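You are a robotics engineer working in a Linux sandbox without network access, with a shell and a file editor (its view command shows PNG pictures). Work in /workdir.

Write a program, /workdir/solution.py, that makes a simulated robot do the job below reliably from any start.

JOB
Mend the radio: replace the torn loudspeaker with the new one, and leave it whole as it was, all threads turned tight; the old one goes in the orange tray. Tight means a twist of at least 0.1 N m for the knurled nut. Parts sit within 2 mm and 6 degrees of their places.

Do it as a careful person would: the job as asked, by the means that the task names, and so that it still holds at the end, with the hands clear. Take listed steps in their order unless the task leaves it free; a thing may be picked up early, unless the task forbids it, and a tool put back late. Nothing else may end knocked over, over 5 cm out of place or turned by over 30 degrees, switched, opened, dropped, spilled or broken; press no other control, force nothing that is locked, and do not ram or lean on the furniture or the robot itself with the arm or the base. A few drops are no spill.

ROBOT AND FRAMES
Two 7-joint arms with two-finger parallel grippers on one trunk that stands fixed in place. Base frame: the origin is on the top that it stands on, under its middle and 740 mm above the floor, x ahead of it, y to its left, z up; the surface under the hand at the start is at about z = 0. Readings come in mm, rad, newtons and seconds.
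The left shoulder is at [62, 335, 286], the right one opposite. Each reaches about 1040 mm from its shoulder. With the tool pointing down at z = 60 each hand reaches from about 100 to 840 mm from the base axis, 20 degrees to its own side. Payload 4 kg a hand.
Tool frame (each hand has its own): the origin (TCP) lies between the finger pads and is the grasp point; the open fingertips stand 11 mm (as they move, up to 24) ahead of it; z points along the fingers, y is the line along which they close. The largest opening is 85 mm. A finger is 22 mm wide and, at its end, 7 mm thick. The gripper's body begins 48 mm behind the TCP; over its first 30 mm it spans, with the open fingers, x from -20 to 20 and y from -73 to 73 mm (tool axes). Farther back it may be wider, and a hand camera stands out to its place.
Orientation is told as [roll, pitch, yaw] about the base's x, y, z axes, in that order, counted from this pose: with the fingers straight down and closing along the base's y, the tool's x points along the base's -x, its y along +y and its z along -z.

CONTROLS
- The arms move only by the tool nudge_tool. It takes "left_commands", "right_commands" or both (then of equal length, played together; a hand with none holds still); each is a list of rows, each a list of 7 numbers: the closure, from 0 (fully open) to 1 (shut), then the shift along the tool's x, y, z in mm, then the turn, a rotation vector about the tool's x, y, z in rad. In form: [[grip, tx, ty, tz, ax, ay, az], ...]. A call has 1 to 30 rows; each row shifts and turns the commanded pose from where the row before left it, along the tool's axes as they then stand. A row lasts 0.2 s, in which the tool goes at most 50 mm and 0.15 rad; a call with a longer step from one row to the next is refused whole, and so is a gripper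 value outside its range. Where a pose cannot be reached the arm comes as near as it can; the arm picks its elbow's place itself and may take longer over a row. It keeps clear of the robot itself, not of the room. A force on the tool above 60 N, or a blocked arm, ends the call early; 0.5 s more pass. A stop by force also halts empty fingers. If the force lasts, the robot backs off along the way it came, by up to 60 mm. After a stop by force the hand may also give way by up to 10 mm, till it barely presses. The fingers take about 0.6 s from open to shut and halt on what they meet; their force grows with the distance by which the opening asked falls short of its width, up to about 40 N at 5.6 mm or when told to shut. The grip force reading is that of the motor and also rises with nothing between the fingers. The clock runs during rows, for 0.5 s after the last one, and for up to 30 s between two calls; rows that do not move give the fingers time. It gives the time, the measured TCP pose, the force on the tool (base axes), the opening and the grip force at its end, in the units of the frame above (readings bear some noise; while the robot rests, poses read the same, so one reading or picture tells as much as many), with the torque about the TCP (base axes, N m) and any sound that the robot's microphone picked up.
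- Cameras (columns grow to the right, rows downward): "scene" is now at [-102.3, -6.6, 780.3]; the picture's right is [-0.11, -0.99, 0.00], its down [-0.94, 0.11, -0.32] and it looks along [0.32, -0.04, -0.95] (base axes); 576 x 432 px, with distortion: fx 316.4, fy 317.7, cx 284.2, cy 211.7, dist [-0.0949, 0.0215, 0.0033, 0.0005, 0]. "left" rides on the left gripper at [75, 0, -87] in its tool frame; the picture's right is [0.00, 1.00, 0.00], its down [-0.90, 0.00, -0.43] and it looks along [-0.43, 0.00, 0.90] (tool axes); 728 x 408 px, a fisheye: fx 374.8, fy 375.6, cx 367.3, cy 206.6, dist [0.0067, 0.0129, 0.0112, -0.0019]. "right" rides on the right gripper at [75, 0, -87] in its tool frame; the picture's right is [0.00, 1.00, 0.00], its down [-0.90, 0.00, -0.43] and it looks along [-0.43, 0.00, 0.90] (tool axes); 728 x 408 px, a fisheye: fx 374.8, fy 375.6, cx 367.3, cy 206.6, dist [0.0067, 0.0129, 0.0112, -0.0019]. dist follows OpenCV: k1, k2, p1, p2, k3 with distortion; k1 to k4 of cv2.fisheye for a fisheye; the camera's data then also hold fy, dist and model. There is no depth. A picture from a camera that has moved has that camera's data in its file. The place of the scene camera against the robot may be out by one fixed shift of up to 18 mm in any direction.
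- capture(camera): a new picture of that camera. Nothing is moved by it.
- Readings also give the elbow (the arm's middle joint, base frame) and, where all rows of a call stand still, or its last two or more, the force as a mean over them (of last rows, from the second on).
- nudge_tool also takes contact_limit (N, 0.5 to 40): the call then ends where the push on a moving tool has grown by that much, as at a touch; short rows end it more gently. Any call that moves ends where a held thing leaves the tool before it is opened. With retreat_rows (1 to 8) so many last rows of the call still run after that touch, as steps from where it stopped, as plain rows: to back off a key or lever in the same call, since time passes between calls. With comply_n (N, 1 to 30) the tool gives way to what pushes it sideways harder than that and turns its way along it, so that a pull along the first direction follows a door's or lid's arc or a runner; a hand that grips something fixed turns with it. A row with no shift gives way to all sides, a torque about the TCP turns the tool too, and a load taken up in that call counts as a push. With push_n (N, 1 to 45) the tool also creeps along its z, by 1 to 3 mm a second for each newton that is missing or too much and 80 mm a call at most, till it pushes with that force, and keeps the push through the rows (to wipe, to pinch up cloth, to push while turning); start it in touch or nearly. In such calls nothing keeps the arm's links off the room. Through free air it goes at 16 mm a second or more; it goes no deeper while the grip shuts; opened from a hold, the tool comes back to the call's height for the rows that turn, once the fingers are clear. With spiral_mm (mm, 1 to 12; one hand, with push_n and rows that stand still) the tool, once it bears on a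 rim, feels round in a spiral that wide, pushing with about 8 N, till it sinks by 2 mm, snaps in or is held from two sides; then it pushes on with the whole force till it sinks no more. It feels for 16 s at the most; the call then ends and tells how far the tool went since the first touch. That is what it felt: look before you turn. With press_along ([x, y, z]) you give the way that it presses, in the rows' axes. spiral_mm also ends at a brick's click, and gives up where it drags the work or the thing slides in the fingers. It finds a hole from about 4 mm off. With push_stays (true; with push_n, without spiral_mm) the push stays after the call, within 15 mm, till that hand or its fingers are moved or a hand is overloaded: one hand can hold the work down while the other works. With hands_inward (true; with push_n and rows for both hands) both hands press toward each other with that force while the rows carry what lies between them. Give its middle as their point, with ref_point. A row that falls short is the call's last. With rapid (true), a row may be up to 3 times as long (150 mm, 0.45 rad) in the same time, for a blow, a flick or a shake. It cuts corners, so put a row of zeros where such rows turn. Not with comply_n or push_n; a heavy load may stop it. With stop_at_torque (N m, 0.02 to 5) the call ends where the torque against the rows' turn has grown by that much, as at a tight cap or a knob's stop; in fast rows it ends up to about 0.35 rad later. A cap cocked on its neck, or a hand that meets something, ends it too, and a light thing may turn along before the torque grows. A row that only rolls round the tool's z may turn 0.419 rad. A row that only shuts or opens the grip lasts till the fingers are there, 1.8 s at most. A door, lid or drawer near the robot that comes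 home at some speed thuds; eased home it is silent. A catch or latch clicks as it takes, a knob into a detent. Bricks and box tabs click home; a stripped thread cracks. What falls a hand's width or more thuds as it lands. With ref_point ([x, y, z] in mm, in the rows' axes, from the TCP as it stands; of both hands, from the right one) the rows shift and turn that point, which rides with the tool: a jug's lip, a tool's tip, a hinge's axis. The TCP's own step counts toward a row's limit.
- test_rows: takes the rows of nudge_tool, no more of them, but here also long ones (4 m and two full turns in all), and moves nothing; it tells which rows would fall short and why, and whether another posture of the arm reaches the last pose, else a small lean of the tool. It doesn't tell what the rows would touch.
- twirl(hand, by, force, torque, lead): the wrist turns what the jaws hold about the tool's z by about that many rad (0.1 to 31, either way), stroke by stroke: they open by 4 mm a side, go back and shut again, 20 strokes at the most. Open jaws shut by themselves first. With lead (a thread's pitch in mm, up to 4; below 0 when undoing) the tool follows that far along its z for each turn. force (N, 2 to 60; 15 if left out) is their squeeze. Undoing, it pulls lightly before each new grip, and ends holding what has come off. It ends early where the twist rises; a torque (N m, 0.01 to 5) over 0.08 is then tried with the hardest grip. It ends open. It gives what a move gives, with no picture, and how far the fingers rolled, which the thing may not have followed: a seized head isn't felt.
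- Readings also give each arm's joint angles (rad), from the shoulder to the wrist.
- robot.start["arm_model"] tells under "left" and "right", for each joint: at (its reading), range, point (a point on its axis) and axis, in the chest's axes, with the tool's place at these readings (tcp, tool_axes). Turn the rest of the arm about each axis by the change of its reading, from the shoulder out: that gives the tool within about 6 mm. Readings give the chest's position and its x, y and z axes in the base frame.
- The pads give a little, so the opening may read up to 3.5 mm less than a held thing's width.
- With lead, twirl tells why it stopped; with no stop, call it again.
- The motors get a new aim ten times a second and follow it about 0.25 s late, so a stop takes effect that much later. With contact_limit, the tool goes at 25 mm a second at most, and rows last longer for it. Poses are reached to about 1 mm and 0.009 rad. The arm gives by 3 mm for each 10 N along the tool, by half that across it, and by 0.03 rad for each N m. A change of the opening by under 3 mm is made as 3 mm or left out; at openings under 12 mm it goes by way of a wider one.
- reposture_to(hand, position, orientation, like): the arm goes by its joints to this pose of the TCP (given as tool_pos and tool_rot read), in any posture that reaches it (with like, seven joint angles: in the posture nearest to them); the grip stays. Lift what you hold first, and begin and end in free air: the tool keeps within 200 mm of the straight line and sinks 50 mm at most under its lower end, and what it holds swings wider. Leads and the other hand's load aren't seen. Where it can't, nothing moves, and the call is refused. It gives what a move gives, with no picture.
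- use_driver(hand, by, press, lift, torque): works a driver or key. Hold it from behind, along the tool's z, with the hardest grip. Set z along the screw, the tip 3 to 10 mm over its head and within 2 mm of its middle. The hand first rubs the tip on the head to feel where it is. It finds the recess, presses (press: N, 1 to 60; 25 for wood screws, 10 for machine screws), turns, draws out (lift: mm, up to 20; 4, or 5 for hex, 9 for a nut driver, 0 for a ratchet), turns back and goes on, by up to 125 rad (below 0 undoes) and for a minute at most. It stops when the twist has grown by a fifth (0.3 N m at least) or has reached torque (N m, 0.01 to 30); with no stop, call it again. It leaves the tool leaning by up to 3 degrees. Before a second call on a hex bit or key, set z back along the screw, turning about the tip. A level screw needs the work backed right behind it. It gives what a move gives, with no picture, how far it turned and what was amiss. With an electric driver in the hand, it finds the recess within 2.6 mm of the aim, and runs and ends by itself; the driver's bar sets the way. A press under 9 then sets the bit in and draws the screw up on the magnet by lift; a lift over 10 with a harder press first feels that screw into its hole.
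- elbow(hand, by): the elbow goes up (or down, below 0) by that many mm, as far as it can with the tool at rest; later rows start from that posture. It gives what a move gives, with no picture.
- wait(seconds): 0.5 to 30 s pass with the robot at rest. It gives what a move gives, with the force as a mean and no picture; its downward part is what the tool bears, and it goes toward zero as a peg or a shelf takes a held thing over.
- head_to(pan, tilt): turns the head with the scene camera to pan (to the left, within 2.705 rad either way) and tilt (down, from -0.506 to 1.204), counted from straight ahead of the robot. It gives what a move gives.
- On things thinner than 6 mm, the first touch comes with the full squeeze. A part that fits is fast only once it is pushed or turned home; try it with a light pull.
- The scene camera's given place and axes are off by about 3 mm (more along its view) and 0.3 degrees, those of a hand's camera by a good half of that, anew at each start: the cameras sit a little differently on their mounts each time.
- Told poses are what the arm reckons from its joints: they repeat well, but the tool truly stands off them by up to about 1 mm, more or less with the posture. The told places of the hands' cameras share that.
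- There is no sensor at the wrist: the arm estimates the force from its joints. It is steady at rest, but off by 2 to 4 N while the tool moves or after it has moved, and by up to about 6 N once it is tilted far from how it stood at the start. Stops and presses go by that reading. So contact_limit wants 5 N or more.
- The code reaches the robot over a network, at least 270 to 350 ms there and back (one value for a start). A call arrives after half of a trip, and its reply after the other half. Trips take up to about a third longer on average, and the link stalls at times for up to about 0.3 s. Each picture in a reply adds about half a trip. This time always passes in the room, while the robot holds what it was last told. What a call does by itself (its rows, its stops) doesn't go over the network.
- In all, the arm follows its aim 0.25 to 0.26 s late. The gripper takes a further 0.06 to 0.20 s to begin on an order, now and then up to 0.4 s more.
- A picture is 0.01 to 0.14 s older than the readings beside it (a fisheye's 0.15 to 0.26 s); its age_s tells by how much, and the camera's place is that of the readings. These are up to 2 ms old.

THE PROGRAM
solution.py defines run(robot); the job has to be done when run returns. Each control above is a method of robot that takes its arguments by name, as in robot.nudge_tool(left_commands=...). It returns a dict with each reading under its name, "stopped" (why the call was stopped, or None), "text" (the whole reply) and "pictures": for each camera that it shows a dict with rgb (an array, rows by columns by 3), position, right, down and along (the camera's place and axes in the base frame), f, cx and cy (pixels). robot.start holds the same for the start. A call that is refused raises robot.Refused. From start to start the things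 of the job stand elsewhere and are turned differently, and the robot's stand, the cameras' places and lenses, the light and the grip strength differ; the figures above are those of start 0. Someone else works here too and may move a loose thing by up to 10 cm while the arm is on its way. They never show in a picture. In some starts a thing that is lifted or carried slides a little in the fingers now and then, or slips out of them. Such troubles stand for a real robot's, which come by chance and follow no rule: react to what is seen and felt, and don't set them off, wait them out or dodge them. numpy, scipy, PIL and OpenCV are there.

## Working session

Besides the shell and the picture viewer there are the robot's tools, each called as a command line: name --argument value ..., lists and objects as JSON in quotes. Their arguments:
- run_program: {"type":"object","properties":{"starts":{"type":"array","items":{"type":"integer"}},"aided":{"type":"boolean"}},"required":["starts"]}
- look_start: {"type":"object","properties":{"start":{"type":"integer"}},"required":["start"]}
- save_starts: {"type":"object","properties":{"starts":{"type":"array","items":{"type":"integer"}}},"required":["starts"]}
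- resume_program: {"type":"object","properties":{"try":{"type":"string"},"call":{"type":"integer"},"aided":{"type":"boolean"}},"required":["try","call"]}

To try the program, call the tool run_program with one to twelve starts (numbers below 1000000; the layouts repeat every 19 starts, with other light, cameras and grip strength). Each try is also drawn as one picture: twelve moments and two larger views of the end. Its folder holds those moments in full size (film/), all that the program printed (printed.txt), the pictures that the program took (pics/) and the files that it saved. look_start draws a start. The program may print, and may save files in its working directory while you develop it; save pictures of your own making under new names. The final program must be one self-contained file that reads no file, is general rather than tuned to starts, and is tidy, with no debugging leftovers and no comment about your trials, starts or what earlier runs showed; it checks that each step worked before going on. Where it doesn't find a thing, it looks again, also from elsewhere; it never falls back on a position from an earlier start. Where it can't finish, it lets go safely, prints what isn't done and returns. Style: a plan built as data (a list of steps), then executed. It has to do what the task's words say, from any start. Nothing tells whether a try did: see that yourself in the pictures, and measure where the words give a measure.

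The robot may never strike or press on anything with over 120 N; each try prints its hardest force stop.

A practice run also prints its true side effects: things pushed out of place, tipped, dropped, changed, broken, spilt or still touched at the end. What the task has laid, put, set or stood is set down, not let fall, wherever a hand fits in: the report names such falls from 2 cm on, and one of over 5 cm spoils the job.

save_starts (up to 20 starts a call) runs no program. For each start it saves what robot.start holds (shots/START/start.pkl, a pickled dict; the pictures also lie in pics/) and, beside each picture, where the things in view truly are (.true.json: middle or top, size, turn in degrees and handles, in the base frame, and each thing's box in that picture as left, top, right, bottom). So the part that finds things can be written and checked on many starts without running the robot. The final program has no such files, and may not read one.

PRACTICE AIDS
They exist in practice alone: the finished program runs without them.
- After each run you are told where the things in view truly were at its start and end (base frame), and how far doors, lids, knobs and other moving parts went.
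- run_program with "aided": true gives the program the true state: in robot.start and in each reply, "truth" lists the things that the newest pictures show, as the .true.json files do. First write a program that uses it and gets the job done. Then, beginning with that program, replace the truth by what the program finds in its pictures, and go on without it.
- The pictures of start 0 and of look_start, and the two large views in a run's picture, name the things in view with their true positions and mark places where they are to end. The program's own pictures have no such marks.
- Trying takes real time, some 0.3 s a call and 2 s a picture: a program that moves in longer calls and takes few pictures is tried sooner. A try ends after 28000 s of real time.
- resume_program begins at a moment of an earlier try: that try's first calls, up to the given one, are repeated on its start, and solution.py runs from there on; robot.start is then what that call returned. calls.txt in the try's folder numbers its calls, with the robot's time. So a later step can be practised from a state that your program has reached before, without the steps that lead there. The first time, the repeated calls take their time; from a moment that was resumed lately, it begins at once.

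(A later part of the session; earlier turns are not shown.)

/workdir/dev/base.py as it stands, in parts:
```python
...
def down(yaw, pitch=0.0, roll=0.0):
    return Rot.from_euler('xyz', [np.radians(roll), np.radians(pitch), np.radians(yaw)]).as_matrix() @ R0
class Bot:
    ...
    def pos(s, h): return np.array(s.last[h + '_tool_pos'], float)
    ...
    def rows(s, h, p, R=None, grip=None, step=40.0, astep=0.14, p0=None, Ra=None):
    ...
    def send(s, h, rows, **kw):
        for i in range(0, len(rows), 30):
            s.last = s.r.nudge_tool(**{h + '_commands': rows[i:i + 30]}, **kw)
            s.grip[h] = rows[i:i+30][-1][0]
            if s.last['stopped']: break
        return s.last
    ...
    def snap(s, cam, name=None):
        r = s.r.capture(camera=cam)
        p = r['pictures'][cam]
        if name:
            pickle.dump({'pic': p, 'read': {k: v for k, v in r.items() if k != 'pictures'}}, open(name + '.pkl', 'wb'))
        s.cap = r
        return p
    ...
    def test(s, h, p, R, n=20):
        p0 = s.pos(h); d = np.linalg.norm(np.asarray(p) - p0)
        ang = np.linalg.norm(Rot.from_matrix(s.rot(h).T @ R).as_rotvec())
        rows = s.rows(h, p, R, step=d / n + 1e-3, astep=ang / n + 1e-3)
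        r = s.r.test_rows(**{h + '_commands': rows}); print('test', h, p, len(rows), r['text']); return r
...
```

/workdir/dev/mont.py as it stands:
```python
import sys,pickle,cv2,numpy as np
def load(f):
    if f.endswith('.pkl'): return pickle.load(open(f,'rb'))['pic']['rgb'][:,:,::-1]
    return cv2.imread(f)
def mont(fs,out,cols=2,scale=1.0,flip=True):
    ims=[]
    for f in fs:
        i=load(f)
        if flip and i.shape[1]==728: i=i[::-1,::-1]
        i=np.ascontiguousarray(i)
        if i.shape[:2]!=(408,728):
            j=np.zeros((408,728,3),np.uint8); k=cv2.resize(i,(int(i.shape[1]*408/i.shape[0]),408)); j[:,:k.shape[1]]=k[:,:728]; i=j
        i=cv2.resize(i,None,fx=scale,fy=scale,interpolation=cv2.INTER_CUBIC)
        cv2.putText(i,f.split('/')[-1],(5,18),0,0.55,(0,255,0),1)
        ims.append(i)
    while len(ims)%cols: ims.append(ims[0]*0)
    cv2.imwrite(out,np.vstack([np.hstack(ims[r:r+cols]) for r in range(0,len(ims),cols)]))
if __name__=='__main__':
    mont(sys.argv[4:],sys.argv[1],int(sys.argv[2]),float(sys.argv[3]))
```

View /tmp/m1.png

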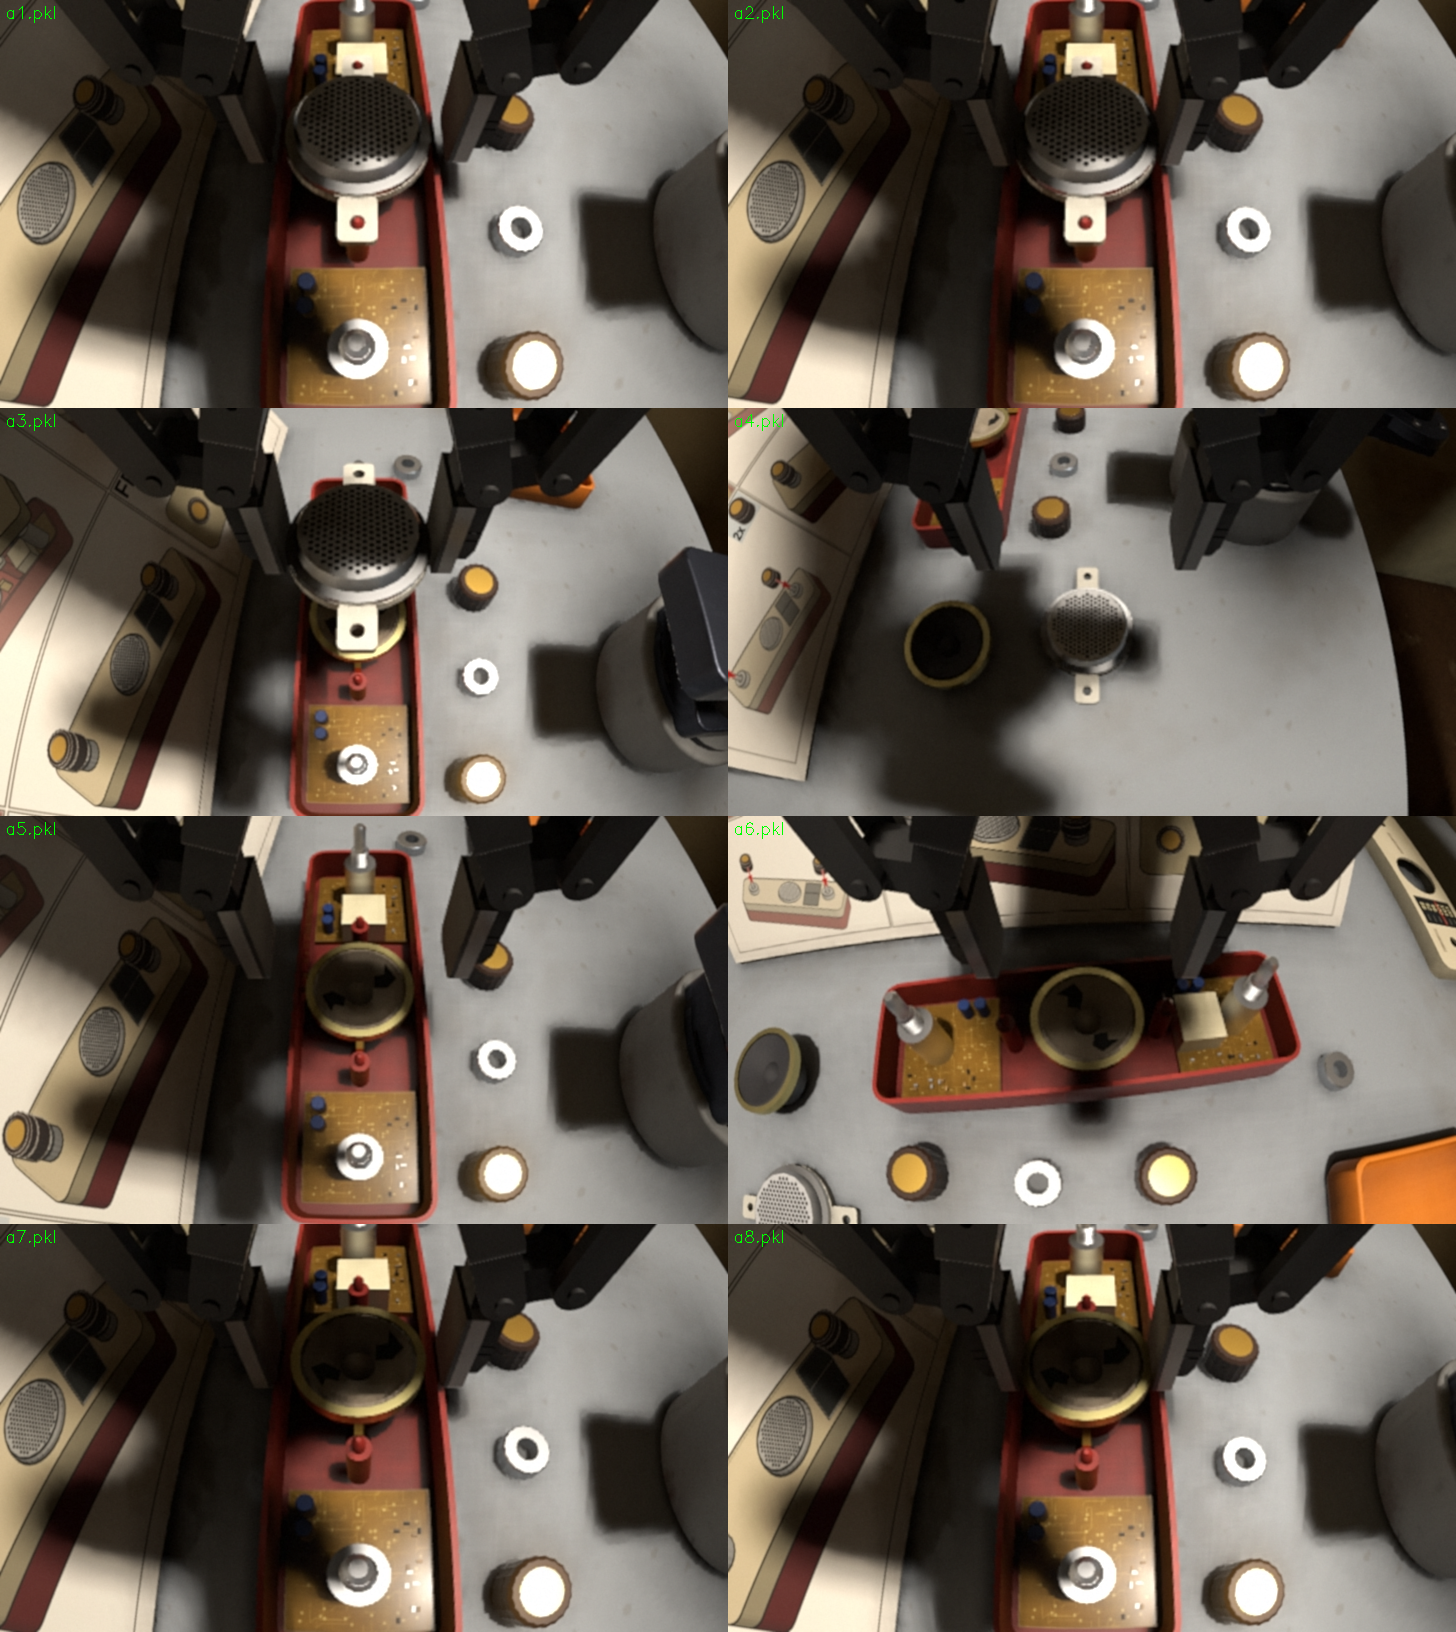

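```bash
cd /workdir; cat >> dev/base.py <<'E'
def tfind(b,name,near=None,r=None):
    ts=[t for t in (r or b.last)['truth'] if name in t['name'] and 'centre' in t]
    if not ts: return None
    return ts[0] if near is None else min(ts,key=lambda t:np.linalg.norm(np.array(t['centre'][:2])-np.array(near)[:2]))
def go(b,h,p,R=None,**kw):
    b.send(h,b.rows(h,p,R,kw.pop('grip',None),kw.pop('step',45)),**kw)
def brief(b,h,tag,names=()):
    r=b.last; print(tag,'t',r['time'],r[h+'_tool_pos'],np.round(np.degrees(r[h+'_tool_rot']),1),'F',r[h+'_wrist_force'],'Mz',r[h+'_moment'][2],'w',r[h+'_grip_width'],r['stopped'] and r['stopped'][:90],[l for l in r['text'].split('\n') if 'heard' in l or 'reach' in l or 'leant' in l])
    s=''
    for n in names:
        t=tfind(b,n,b.pos(h))
        if t: s+=' | %s %s y%d t%d z%s'%(n,[int(v) for v in t['centre'][:2]],t['yaw'],t['tilt'],[int(v) for v in t['foot_top_z']])
    if s: print('      ',s)
def look(b,cam,name=None):
    p=b.snap(cam,name); b.last=dict(b.last); b.last['truth']=b.cap['truth']; return p
E
cat > dev/e11.py <<'E'
def run(robot):
    b = Bot(robot); b.grip={'left':1-36/85,'right':1.0}
    h='right'; R=down(-84)
    go(b,h,[191,-23,100]); look(b,h,'b0')
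    go(b,h,[120,200,100]); go(b,h,[120,200,45]); go(b,h,[120,200,33],step=2,contact_limit=5); brief(b,h,'old down',['torn'])
    go(b,h,b.pos(h),grip=1-56/85); go(b,h,[120,200,100]); go(b,h,[191,-15,70]); look(b,h,'b1')
    go(b,h,[163,142,100],down(-40)); look(b,h,'b2'); c=tfind(b,'new')['centre']
    go(b,h,[c[0],c[1],40]); go(b,h,b.pos(h),grip=1); brief(b,h,'shut',['new'])
    go(b,h,[c[0],c[1],100]); go(b,h,[191,-23,100],R); look(b,h,'b3'); brief(b,h,'above',['new','case'])
    ax=np.array([np.cos(np.radians(-84)),np.sin(np.radians(-84)),0]); ay=np.array([-ax[1],ax[0],0])
    for off in (ax*3.5,ay*2.5,ax*0):
        c=np.array(tfind(b,'case')['centre'])+off
        go(b,h,[c[0],c[1],70]); go(b,h,[c[0],c[1],36],step=2,contact_limit=5); brief(b,h,'speaker in %s'%off,['new','case'])
        if off.any(): go(b,h,[c[0],c[1],70])
    go(b,h,b.pos(h),grip=1-56/85); brief(b,h,'open',['new','case']); go(b,h,[c[0],c[1],100]); look(b,h,'b4')
    go(b,h,[95,120,100]); look(b,h); t=tfind(b,'ring'); c=t['centre']
    go(b,h,[c[0],c[1],22.5],down(t['yaw']),grip=1-60/85); go(b,h,b.pos(h),grip=1); brief(b,h,'shut',['ring','grille']); look(b,h,'b5')
    go(b,h,[c[0],c[1],100]); go(b,h,[191,-23,100],R); look(b,h,'b6'); brief(b,h,'above',['ring','grille','case'])
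    for off in (ax*2.5,ay*1.5,ax*0):
        t=tfind(b,'case'); c=np.array(t['centre'])+off
        go(b,h,[c[0],c[1],60],down(t['yaw'])); go(b,h,[c[0],c[1],42],step=2,contact_limit=5); brief(b,h,'ring in %s'%off,['ring','grille','case'])
        if off.any(): go(b,h,[c[0],c[1],60])
    go(b,h,b.pos(h),grip=1-60/85); brief(b,h,'open',['ring','grille','case']); go(b,h,[c[0],c[1],100]); look(b,h,'b7')
    go(b,h,[191,-22,300]); go(b,h,[330,-300,300],down(-180),grip=0.15); go(b,h,[330,-300,110]); look(b,h,'b8'); t=tfind(b,'panel'); c=t['centre']
    go(b,h,[c[0],c[1],23],down(t['yaw'])); go(b,h,b.pos(h),grip=1); brief(b,h,'shut',['panel'])
    go(b,h,[330,-300,320]); go(b,h,[191,-22,320],R); go(b,h,[191,-22,90]); look(b,h,'b9'); brief(b,h,'above',['panel','case'])
    for off in (ax*3,ay*2,ax*0):
        t=tfind(b,'case'); c=np.array(t['centre'])+off
        go(b,h,[c[0],c[1],85],down(t['yaw'])); go(b,h,[c[0],c[1],38],step=2,contact_limit=5); brief(b,h,'panel on %s'%off,['panel','ring','grille','case'])
        if off.any(): go(b,h,[c[0],c[1],85])
    go(b,h,b.pos(h),grip=0.15); brief(b,h,'open',['panel','grille','case']); go(b,h,[c[0],c[1],100]); look(b,h,'b10')
E
cat dev/base.py dev/e11.py > solution.py; tail -2 runs/013_start0/calls.txt
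```

```text
161 380.7 s nudge_tool
162 381.0 s capture
```

resume_program --try "013_start0" --call 162 --aided true

```text
start 0: the program ran to its end; ended at 494 s after 68 calls; force stops 0; side effects: none; picture: runs/014_start0/film.png
truly, at the start (base frame, mm): radio case middle [195.0, -25.0, 29.0], turned -87.0 degrees; new loudspeaker middle [163.0, 142.0, 12.0], turned -171.0 degrees; speaker grille middle [195.0, -25.0, 34.0], turned -87.0 degrees; radio front panel middle [195.0, -25.0, 29.0], turned -87.0 degrees; knurled nut middle [191.0, 45.0, 40.0], turned -87.0 degrees; radio knob middle [191.0, 45.0, 56.0], turned -87.0 degrees; knurled nut middle [198.0, -95.0, 40.0], turned -87.0 degrees; radio knob middle [198.0, -95.0, 56.0], turned -87.0 degrees; orange tray top [80.0, -190.0, 4.0], turned -90.0 degrees; leaflet middle [351.0, 28.0, 133.0], turned -87.0 degrees; orange tray middle [80.0, -190.0, 13.0], turned -90.0 degrees
truly, at the end (base frame, mm): radio case middle [192.0, -26.0, 29.0], turned -84.0 degrees; new loudspeaker middle [193.0, -26.0, 16.0], turned 144.0 degrees; clamp ring middle [96.0, 121.0, 2.0], turned -83.0 degrees; speaker grille middle [193.0, -26.0, 33.0], turned -84.0 degrees; radio front panel middle [192.0, -26.0, 29.0], turned -84.0 degrees; knurled nut middle [125.0, -3.0, 4.0], turned -133.0 degrees; radio knob middle [125.0, 49.0, 8.0], turned -152.0 degrees; knurled nut middle [171.0, -150.0, 4.0], turned 47.0 degrees; radio knob middle [128.0, -55.0, 8.0], turned -15.0 degrees; torn loudspeaker middle [133.0, 203.0, 17.0], turned -75.0 degrees; orange tray top [80.0, -190.0, 4.0], turned -90.0 degrees; leaflet middle [351.0, 28.0, 133.0], turned -87.0 degrees; orange tray middle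 [80.0, -190.0, 13.0], turned -90.0 degrees
4] y-83 t1 z[27, 39] | case [191, -23] y-84 t0 z[0, 58]
ring in [1.49 0.16 0.  ] t 443.8 [192.4, -23.1, 50.2] [  0.4   0.3 -83.8] F [-0.4, -0.3, 0.9] Mz 0.07 w 48.8 stopped in row 7 (right hand): the force on the tool changed by as much as was asked; the  []
        | ring [96, 121] y-83 t0 z[0, 4] | grille [193, -23] y-83 t1 z[27, 39] | case [191, -23] y-84 t0 z[0, 58]
ring in [ 0. -0.  0.] t 448.3 [191.5, -23.0, 50.7] [ -0.2  -0.1 -83.9] F [-0.7, -0.5, 0.0] Mz 0.05 w 48.8 stopped in row 8 (right hand): the force on the tool changed by as much as was asked; the  []
        | ring [96, 121] y-83 t0 z[0, 4] | grille [191, -22] y-84 t1 z[27, 39] | case [191, -23] y-84 t0 z[0, 58]
open t 449.5 [191.4, -23.0, 50.6] [ -0.2  -0.1 -83.8] F [-0.8, -0.4, -0.3] Mz 0.05 w 60.5 None []
        | ring [96, 121] y-83 t0 z[0, 4] | grille [192, -22] y-83 t0 z[27, 38] | case [191, -23] y-84 t0 z[0, 58]
shut t 462.1 [329.0, -299.4, 23.7] [  -0.2    0.2 -180. ] F [-1.3, 0.2, 0.9] Mz 0.05 w 58.1 None []
        | panel [329, -299] y-180 t0 z[0, 14]
above t 469.7 [190.6, -23.7, 90.4] [  0.1  -0.2 -84.3] F [-0.1, 0.3, 0.0] Mz 0.06 w 58.1 None []
        | panel [191, -24] y-84 t1 z[66, 82] | case [191, -23] y-84 t0 z[0, 58]
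panel on [ 0.31 -2.98  0.  ] t 476.6 [191.9, -26.3, 45.5] [  0.1   0.2 -83.8] F [-0.6, 0.5, 1.0] Mz 0.15 w 58.1 stopped in row 23 (right hand): the force on the tool changed by as much as was asked; the []
        | panel [192, -26] y-84 t0 z[22, 36] | ring [96, 121] y-83 t0 z[0, 4] | grille [192, -26] y-83 t0 z[27, 38] | case [192, -26] y-84 t0 z[0, 58]
panel on [1.99 0.21 0.  ] t 483.0 [193.6, -24.9, 56.6] [  0.1   0.1 -83.8] F [-1.0, 0.0, 0.9] Mz 0.09 w 58.1 stopped in row 17 (right hand): the force on the tool changed by as much as was asked; the []
        | panel [194, -25] y-84 t0 z[33, 47] | ring [96, 121] y-83 t0 z[0, 4] | grille [192, -26] y-83 t0 z[27, 38] | case [192, -26] y-84 t0 z[0, 58]
panel on [ 0. -0.  0.] t 490.5 [192.5, -25.8, 45.7] [ -0.3   0.1 -84.3] F [-1.5, 0.1, -0.8] Mz 0.31 w 58.1 stopped in row 23 (right hand): the force on the tool changed by as much as was asked; the []
        | panel [192, -26] y-84 t0 z[22, 36] | ring [96, 121] y-83 t0 z[0, 4] | grille [193, -26] y-84 t0 z[27, 38] | case [192, -26] y-84 t0 z[0, 58]
open t 491.8 [192.5, -25.7, 45.6] [ -0.3   0.2 -84.3] F [-1.3, 0.2, -0.5] Mz 0.29 w 72.8 None []
        | panel [192, -26] y-84 t0 z[22, 36] | grille [193, -26] y-84 t0 z[27, 38] | case [192, -26] y-84 t0 z[0, 58]
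```

```bash
cd /workdir; head -24 runs/014_start0/printed.txt | cut -c1-170; python dev/mont.py /tmp/m1.png 2 1.0 runs/014_start0/b{0,1,2,3,4,5,6,8}.pkl
```

```text
old down t 394.3 [121.5, 197.6, 98.6] [  0.    0.3 -84.1] F [-0.5, -0.4, -0.3] Mz 0.27 w 46.0 None []
        | torn [121, 198] y-84 t0 z[59, 82]
shut t 404.7 [163.8, 142.0, 40.5] [ -0.4  -0.2 -40.1] F [-0.9, -0.2, -0.3] Mz 0.08 w 45.5 None []
        | new [164, 142] y-171 t1 z[0, 23]
above t 408.1 [191.3, -23.9, 100.6] [  0.3   0.2 -84.1] F [-1.4, 0.3, -1.0] Mz 0.06 w 45.5 None []
        | new [191, -23] y145 t1 z[59, 84] | case [191, -23] y-84 t0 z[0, 58]
speaker in [ 0.37 -3.48  0.  ] t 412.6 [190.7, -25.9, 52.3] [  0.   0. -84.] F [-0.5, 0.6, 0.8] Mz 0.18 w 45.5 stopped in row 10 (right hand): the force on the tool chang
        | new [191, -26] y145 t1 z[12, 36] | case [191, -23] y-84 t0 z[0, 58]
speaker in [2.49 0.26 0.  ] t 417.8 [193.6, -22.2, 52.0] [  0.   0. -84.] F [-0.2, -0.2, 1.1] Mz 0.05 w 45.5 stopped in row 11 (right hand): the force on the tool changed
        | new [194, -22] y145 t1 z[11, 35] | case [191, -23] y-84 t0 z[0, 58]
speaker in [ 0. -0.  0.] t 423.7 [191.7, -23.1, 44.4] [  0.   0. -84.] F [-0.9, 0.1, 0.0] Mz 0.22 w 45.5 stopped in row 15 (right hand): the force on the tool changed by 
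        | new [192, -23] y145 t1 z[4, 28] | case [191, -23] y-84 t0 z[0, 58]
open t 425.0 [191.7, -23.1, 44.4] [  0.   0. -84.] F [-0.8, 0.1, -0.4] Mz 0.22 w 56.3 None []
        | new [192, -23] y145 t0 z[4, 27] | case [191, -23] y-84 t0 z[0, 58]
shut t 432.0 [95.2, 120.0, 25.0] [  0.4   0.4 -83.9] F [-1.1, 0.6, 2.9] Mz 0.11 w 48.8 None []
        | ring [96, 121] y-84 t0 z[0, 4] | grille [95, 121] y-84 t1 z[1, 14]
above t 435.6 [190.7, -23.3, 99.8] [ -0.2  -0.1 -84.3] F [-0.2, 0.3, 0.2] Mz 0.11 w 48.8 None []
        | ring [96, 121] y-83 t0 z[0, 4] | grille [190, -23] y-84 t1 z[76, 89] | case [191, -23] y-84 t0 z[0, 58]
ring in [ 0.26 -2.49  0.  ] t 439.5 [191.7, -24.7, 50.6] [ -0.2  -0.1 -83.8] F [-1.3, 0.7, 1.2] Mz 0.15 w 48.8 stopped in row 7 (right hand): the force on the tool change
        | ring [96, 121] y-83 t0 z[0, 4] | grille [191, -24] y-83 t1 z[27, 39] | case [191, -23] y-84 t0 z[0, 58]
ring in [1.49 0.16 0.  ] t 443.8 [192.4, -23.1, 50.2] [  0.4   0.3 -83.8] F [-0.4, -0.3, 0.9] Mz 0.07 w 48.8 stopped in row 7 (right hand): the force on the tool changed 
        | ring [96, 121] y-83 t0 z[0, 4] | grille [193, -23] y-83 t1 z[27, 39] | case [191, -23] y-84 t0 z[0, 58]
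ring in [ 0. -0.  0.] t 448.3 [191.5, -23.0, 50.7] [ -0.2  -0.1 -83.9] F [-0.7, -0.5, 0.0] Mz 0.05 w 48.8 stopped in row 8 (right hand): the force on the tool changed by 
        | ring [96, 121] y-83 t0 z[0, 4] | grille [191, -22] y-84 t1 z[27, 39] | case [191, -23] y-84 t0 z[0, 58]
```

View /tmp/m1.png

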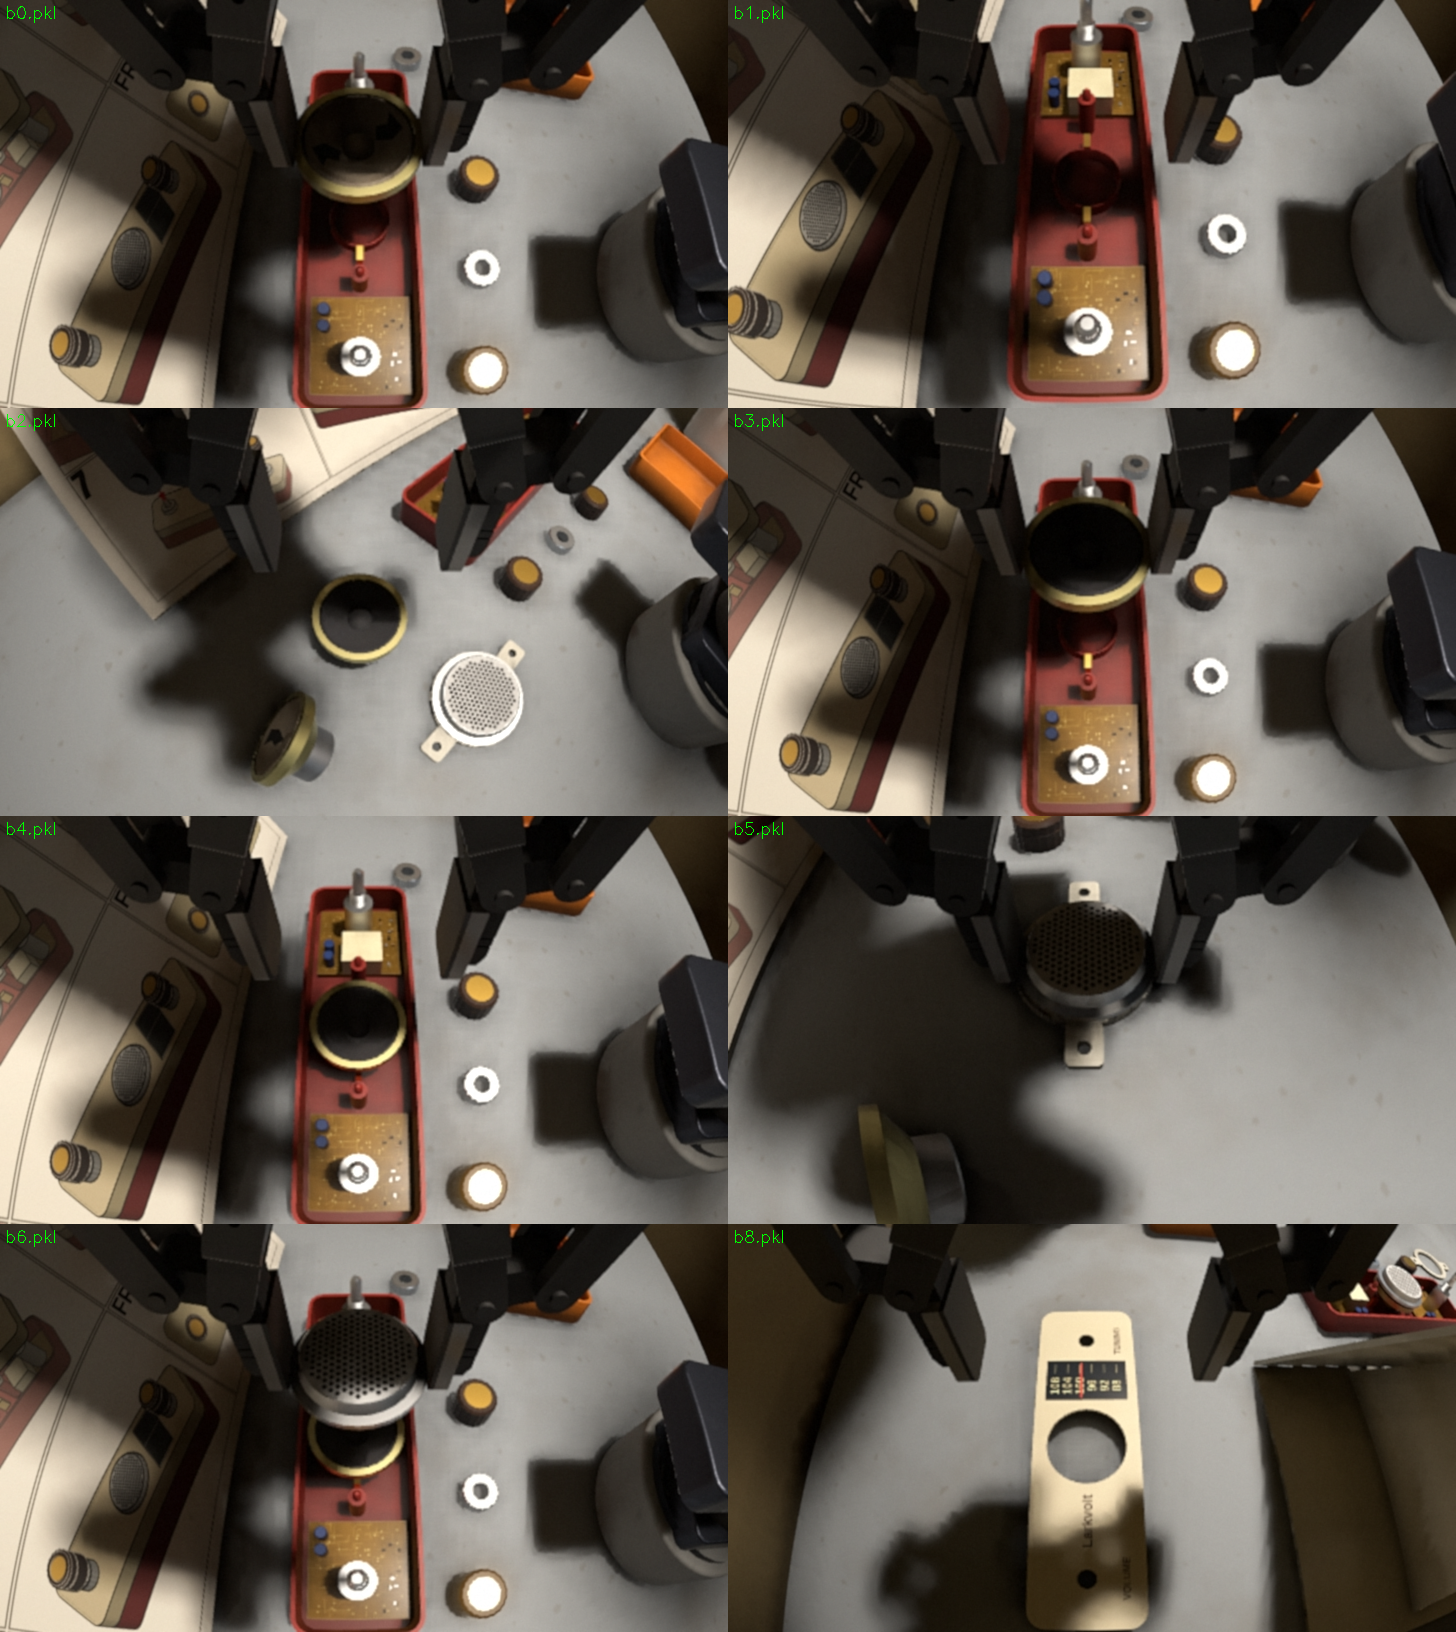

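```bash
cd /workdir; cat > dev/e12.py <<'E'
def stroke(b,h,ang,dz=0.0,**kw):
    n=int(np.ceil(abs(ang)/0.41)); o=1-28/85
    rows=[[1,0,0,0,0,0,0]]+[[1,0,0,0,0,0,ang/n]]*n+[[o,0,0,0,0,0,0]]+[[o,0,0,0,0,0,-ang/n]]*n+[[o,0,0,dz,0,0,0]]
    b.send(h,rows,**kw)
def run(robot):
    b = Bot(robot); b.grip={'left':1-36/85,'right':0.15}
    h='right'; R=down(-84)
    go(b,h,[100,110,100],grip=0); go(b,h,[100,115,35]); look(b,h,'c0'); go(b,h,[100,115,35],down(-170)); look(b,h,'c1')
    b.test(h,[120,200,45],R); b.test(h,[120,200,45],down(-170))
    go(b,h,[125,-3,100],down(-150)); look(b,h,'c2'); c=tfind(b,'nut',[125,-3])['centre']
    go(b,h,[c[0],c[1],26],grip=1-34/85); go(b,h,b.pos(h),grip=1); brief(b,h,'shut',['nut']); go(b,h,[c[0],c[1],100])
    t=tfind(b,'case'); ax=np.array([np.cos(np.radians(-84)),np.sin(np.radians(-84)),0]); c=np.array([192.3,-26,0])-70*ax
    go(b,h,[c[0],c[1],95],down(-60)); go(b,h,[c[0],c[1],90],down(10)); look(b,h,'c3'); brief(b,h,'above',['nut','case'])
    go(b,h,[c[0],c[1],55],step=2,contact_limit=5); brief(b,h,'on',['nut','case']); look(b,h,'c4')
    for k in range(7):
        stroke(b,h,4.4,0.7); brief(b,h,'stroke %d'%k,['nut','case'])
    for k in range(4):
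        go(b,h,b.pos(h),grip=1); brief(b,h,'shut')
        b.send(h,[[1,0,0,0,0,0,0.15]]*28,stop_at_torque=0.15); brief(b,h,'slow %d'%k,['nut','case']); print(b.last['right_moment'])
        if b.last['stopped']: break
        go(b,h,b.pos(h),grip=1-28/85); b.send(h,[[1-28/85,0,0,0,0,0,-4.2/11]]*11+[[1-28/85,0,0,0.7,0,0,0]])
    look(b,h,'c5')
    for k in range(4):
        b.send(h,[[1,0,0,0,0,0,0.02]]*2+[[1,0,0,0,0,0,0]]*2); brief(b,h,'more %d'%k,['nut','case'])
    go(b,h,b.pos(h),grip=1-28/85); brief(b,h,'open',['nut','case'])
E
cat dev/base.py dev/e12.py > solution.py; tail -1 runs/014_start0/calls.txt
```

```text
230 493.4 s capture
```

resume_program --try "014_start0" --call 230 --aided true

```text
start 0: the program ran to its end; ended at 588 s after 32 calls; force stops 0; side effects: none; picture: runs/015_start0/film.png
truly, at the start (base frame, mm): radio case middle [195.0, -25.0, 29.0], turned -87.0 degrees; new loudspeaker middle [163.0, 142.0, 12.0], turned -171.0 degrees; speaker grille middle [195.0, -25.0, 34.0], turned -87.0 degrees; radio front panel middle [195.0, -25.0, 29.0], turned -87.0 degrees; knurled nut middle [191.0, 45.0, 40.0], turned -87.0 degrees; radio knob middle [191.0, 45.0, 56.0], turned -87.0 degrees; knurled nut middle [198.0, -95.0, 40.0], turned -87.0 degrees; radio knob middle [198.0, -95.0, 56.0], turned -87.0 degrees; orange tray top [80.0, -190.0, 4.0], turned -90.0 degrees; leaflet middle [351.0, 28.0, 133.0], turned -87.0 degrees; orange tray middle [80.0, -190.0, 13.0], turned -90.0 degrees
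truly, at the end (base frame, mm): radio case middle [186.0, -26.0, 29.0], turned -88.0 degrees; new loudspeaker middle [187.0, -25.0, 16.0], turned 140.0 degrees; clamp ring middle [96.0, 121.0, 2.0], turned -83.0 degrees; speaker grille middle [187.0, -26.0, 33.0], turned -88.0 degrees; radio front panel middle [187.0, -26.0, 29.0], turned -88.0 degrees; knurled nut middle [184.0, 44.0, 41.0], turned 74.0 degrees; radio knob middle [125.0, 49.0, 8.0], turned -152.0 degrees; knurled nut middle [171.0, -150.0, 4.0], turned 47.0 degrees; radio knob middle [128.0, -55.0, 8.0], turned -15.0 degrees; torn loudspeaker middle [133.0, 203.0, 17.0], turned -75.0 degrees; orange tray top [80.0, -190.0, 4.0], turned -90.0 degrees; leaflet middle [351.0, 28.0, 133.0], turned -87.0 degrees; orange tray middle [80.0, -190.0, 13.0], turned -90.0 degrees
, 43] y26 t0 z[42, 50] | case [192, -26] y-84 t0 z[0, 58]
stroke 0 t 526.4 [185.1, 43.8, 66.6] [0.2 0.1 9.9] F [0.3, -0.4, 0.9] Mz -0.03 w 27.9 None []
        | nut [185, 43] y136 t0 z[41, 49] | case [192, -27] y-84 t0 z[0, 58]
stroke 1 t 534.5 [185.6, 43.9, 66.2] [ 0.1  0.  10.2] F [-1.4, -0.1, -0.7] Mz 0.03 w 27.9 None []
        | nut [185, 43] y-105 t0 z[41, 49] | case [191, -27] y-85 t0 z[0, 58]
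stroke 2 t 543.2 [185.3, 43.4, 64.9] [ 0.1  0.1 10.1] F [-1.1, -0.3, 0.0] Mz 0.15 w 27.9 None []
        | nut [185, 43] y4 t0 z[40, 48] | case [191, -27] y-85 t0 z[0, 58]
stroke 3 t 551.4 [184.9, 43.6, 64.4] [ 0.   0.  10.2] F [-0.4, -0.8, -0.5] Mz 0.14 w 27.9 None []
        | nut [185, 43] y117 t0 z[39, 47] | case [190, -27] y-86 t0 z[0, 58]
stroke 4 t 559.7 [184.8, 44.3, 63.5] [ 0.3  0.  10. ] F [-0.5, -0.3, 0.3] Mz 0.2 w 27.9 None []
        | nut [184, 44] y-133 t0 z[39, 47] | case [189, -26] y-87 t0 z[0, 58]
stroke 5 t 567.8 [185.3, 44.0, 63.3] [0.1 0.1 9.9] F [-1.0, 0.6, -0.5] Mz 0.07 w 27.9 None []
        | nut [184, 43] y-15 t0 z[38, 46] | case [188, -27] y-87 t0 z[0, 58]
stroke 6 t 576.1 [184.7, 44.1, 62.2] [ 0.2  0.  10.2] F [-1.3, -0.8, -0.7] Mz 0.03 w 27.9 None []
        | nut [185, 42] y97 t0 z[37, 45] | case [187, -28] y-88 t0 z[0, 58]
shut t 577.5 [184.7, 43.9, 62.2] [ 0.2  0.  10. ] F [-1.3, -0.4, -0.6] Mz -0.01 w 19.1 None []
slow 0 t 579.0 [184.5, 43.8, 62.2] [ 0.2  0.1 -5.2] F [-1.4, 0.2, 0.8] Mz 0.11 w 19.1 stopped in row 4 (right hand): the torque grew by the amount asked; the commanded pose is  []
        | nut [184, 44] y83 t0 z[37, 45] | case [186, -26] y-88 t0 z[0, 58]
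[0.16, -0.26, 0.11]
more 0 t 581.2 [184.6, 43.8, 62.2] [ 0.2  0.1 -7.4] F [0.4, 0.2, -0.2] Mz 0.13 w 19.1 None []
        | nut [184, 44] y81 t0 z[37, 45] | case [186, -26] y-88 t0 z[0, 58]
more 1 t 582.8 [184.6, 43.8, 62.2] [ 0.2  0.1 -9.7] F [0.0, 0.3, -0.7] Mz 0.07 w 19.1 None []
        | nut [184, 44] y78 t0 z[37, 45] | case [186, -26] y-88 t0 z[0, 58]
more 2 t 584.5 [184.6, 43.8, 62.2] [  0.2   0.1 -12. ] F [-0.9, -0.2, -0.2] Mz 0.12 w 19.1 None []
        | nut [184, 44] y76 t0 z[37, 45] | case [186, -26] y-88 t0 z[0, 58]
more 3 t 586.1 [184.6, 43.8, 62.2] [  0.2   0.1 -14.4] F [-0.5, 0.9, 0.3] Mz 0.09 w 19.1 None []
        | nut [184, 44] y74 t0 z[37, 45] | case [186, -26] y-88 t0 z[0, 58]
open t 587.4 [184.6, 43.8, 62.2] [  0.2   0.1 -14.4] F [-0.5, 0.9, 0.3] Mz 0.1 w 27.9 None []
        | nut [184, 44] y74 t0 z[37, 45] | case [186, -26] y-88 t0 z[0, 58]
```

```bash
cd /workdir; head -16 runs/015_start0/printed.txt | cut -c1-400; python - <<'E'
import pickle,cv2,numpy as np
ims=[]
for n,(x0,y0) in (('c0',(240,70)),('c1',(240,70)),('c3',(240,70)),('c4',(240,70))):
    p=pickle.load(open(f'runs/015_start0/{n}.pkl','rb'))['pic']
    im=p['rgb'][::-1,::-1,::-1]
    ims.append(cv2.resize(im[y0:y0+200,x0:x0+240],None,fx=3,fy=3,interpolation=cv2.INTER_CUBIC))
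cv2.imwrite('/tmp/m1.png',np.vstack([np.hstack(ims[:2]),np.hstack(ims[2:])]))
E
```

```text
test right [120, 200, 45] 20 right hand would fall short: row 20 (row 20: the arm would meet the robot's body; short by 3.0 mm and 0.052 rad; no clear posture reaches the last pose from here; it does with the tool turned by [-0.035, 0.262, 0.0] rad about the base axes)
test right [120, 200, 45] 20 every row is in reach
shut t 506.7 [125.1, -3.3, 25.4] [   0.    0. -150.] F [-1.1, -0.4, 0.0] Mz 0.03 w 20.0 None []
        | nut [125, -3] y-134 t0 z[0, 8]
above t 513.9 [185.0, 43.8, 90.4] [0.1 0.1 9.7] F [-0.7, 0.2, -1.0] Mz 0.0 w 20.0 None []
        | nut [185, 44] y26 t0 z[65, 73] | case [192, -26] y-84 t0 z[0, 58]
on t 517.9 [184.8, 43.1, 67.6] [0.  0.  9.8] F [-1.5, 0.6, 0.6] Mz 0.15 w 20.0 stopped in row 13 (right hand): the force on the tool changed by as much as was asked; the []
        | nut [185, 43] y26 t0 z[42, 50] | case [192, -26] y-84 t0 z[0, 58]
stroke 0 t 526.4 [185.1, 43.8, 66.6] [0.2 0.1 9.9] F [0.3, -0.4, 0.9] Mz -0.03 w 27.9 None []
        | nut [185, 43] y136 t0 z[41, 49] | case [192, -27] y-84 t0 z[0, 58]
stroke 1 t 534.5 [185.6, 43.9, 66.2] [ 0.1  0.  10.2] F [-1.4, -0.1, -0.7] Mz 0.03 w 27.9 None []
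        | nut [185, 43] y-105 t0 z[41, 49] | case [191, -27] y-85 t0 z[0, 58]
stroke 2 t 543.2 [185.3, 43.4, 64.9] [ 0.1  0.1 10.1] F [-1.1, -0.3, 0.0] Mz 0.15 w 27.9 None []
        | nut [185, 43] y4 t0 z[40, 48] | case [191, -27] y-85 t0 z[0, 58]
stroke 3 t 551.4 [184.9, 43.6, 64.4] [ 0.   0.  10.2] F [-0.4, -0.8, -0.5] Mz 0.14 w 27.9 None []
        | nut [185, 43] y117 t0 z[39, 47] | case [190, -27] y-86 t0 z[0, 58]
```

View /tmp/m1.png

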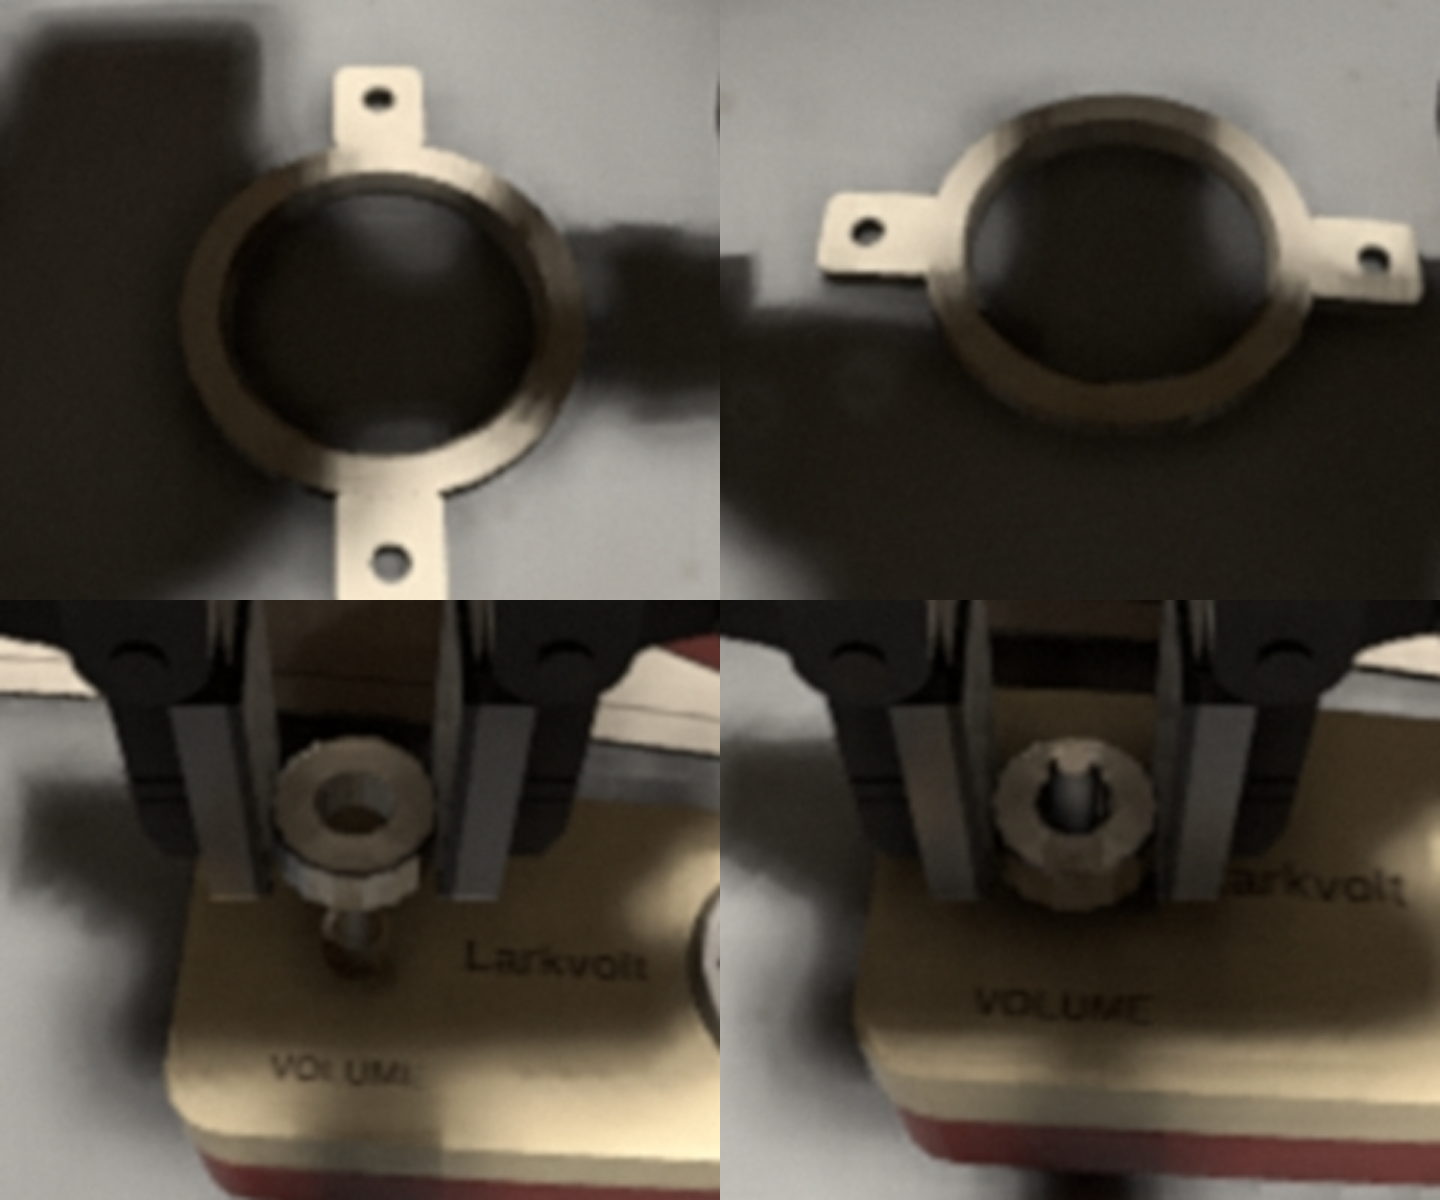

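```bash
cd /workdir; cat > dev/e13.py <<'E'
def txt(r): return [l for l in r['text'].split('\n') if not l.startswith(('left', 'right', 'time', 'chest', 'head', 'pictures'))]
def run(robot):
    b = Bot(robot); b.grip={'left':1-36/85,'right':1-28/85}
    h='right'
    b.send(h,[[1-28/85,0,0,0,0,0,-0.2]]*2)
    b.send(h,[[1,0,0,0,0,0,0]]+[[1,0,0,0,0,0,0.4]]*8+[[1-28/85,0,0,0.7,0,0,0]]+[[1-28/85,0,0,0,0,0,-0.4]]*4); brief(b,h,'stroke',['nut','case'])
    for k in range(2):
        b.last=robot.twirl(hand=h,by=5.0,force=15,torque=0.15,lead=1); print(txt(b.last)); brief(b,h,'twirl',['nut','case'])
        if 'tight' in b.last['text'] or 'twist' in b.last['text']: break
    look(b,h,'d0')
    # ring off the table
    p=b.pos(h); go(b,h,[p[0],p[1],100],grip=1-30/85); go(b,h,[p[0],p[1],100],down(-83)); go(b,h,[96,121,100],grip=1-56/85); look(b,h); t=tfind(b,'ring'); c=t['centre']
    go(b,h,[c[0],c[1],26]); go(b,h,[c[0],c[1],14],step=1.5,contact_limit=5); brief(b,h,'touch',['ring'])
    b.send(h,[[1-56/85,0,0,0,0,0,0]]*2+[[1,0,0,0,0,0,0]]*3,push_n=4); brief(b,h,'shut',['ring']); look(b,h,'d1')
    go(b,h,[c[0],c[1],50]); brief(b,h,'up',['ring']); look(b,h,'d2')
    go(b,h,[c[0],c[1],26]); go(b,h,[c[0],c[1],14],step=1.5,contact_limit=5); brief(b,h,'touch',['ring']); go(b,h,b.pos(h),grip=1-56/85); go(b,h,[c[0],c[1],100])
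    # knob
    go(b,h,[125,49,100],down(-152),grip=1-36/85); look(b,h); c=tfind(b,'knob',[125,49])['centre']
    go(b,h,[c[0],c[1],26]); go(b,h,b.pos(h),grip=1); brief(b,h,'shut',['knob']); go(b,h,[c[0],c[1],100])
    c=tfind(b,'nut',[184,44])['centre']
    go(b,h,[c[0],c[1],100],down(-88)); look(b,h,'d3'); brief(b,h,'above',['knob','nut','case'])
    go(b,h,[c[0],c[1],66],step=2,contact_limit=5); brief(b,h,'on',['knob','nut','case'])
    for f in (10,20,30):
        b.send(h,[[1,0,0,0,0,0,0]]*6,push_n=f); brief(b,h,'push %d'%f,['knob','nut','case']); print(txt(b.last))
    b.send(h,[[1,0,0,-3,0,0,0]]*3); brief(b,h,'pull',['knob','nut','case'])
E
cat dev/base.py dev/e13.py > solution.py; tail -1 runs/015_start0/calls.txt
```

```text
262 587.4 s nudge_tool
```

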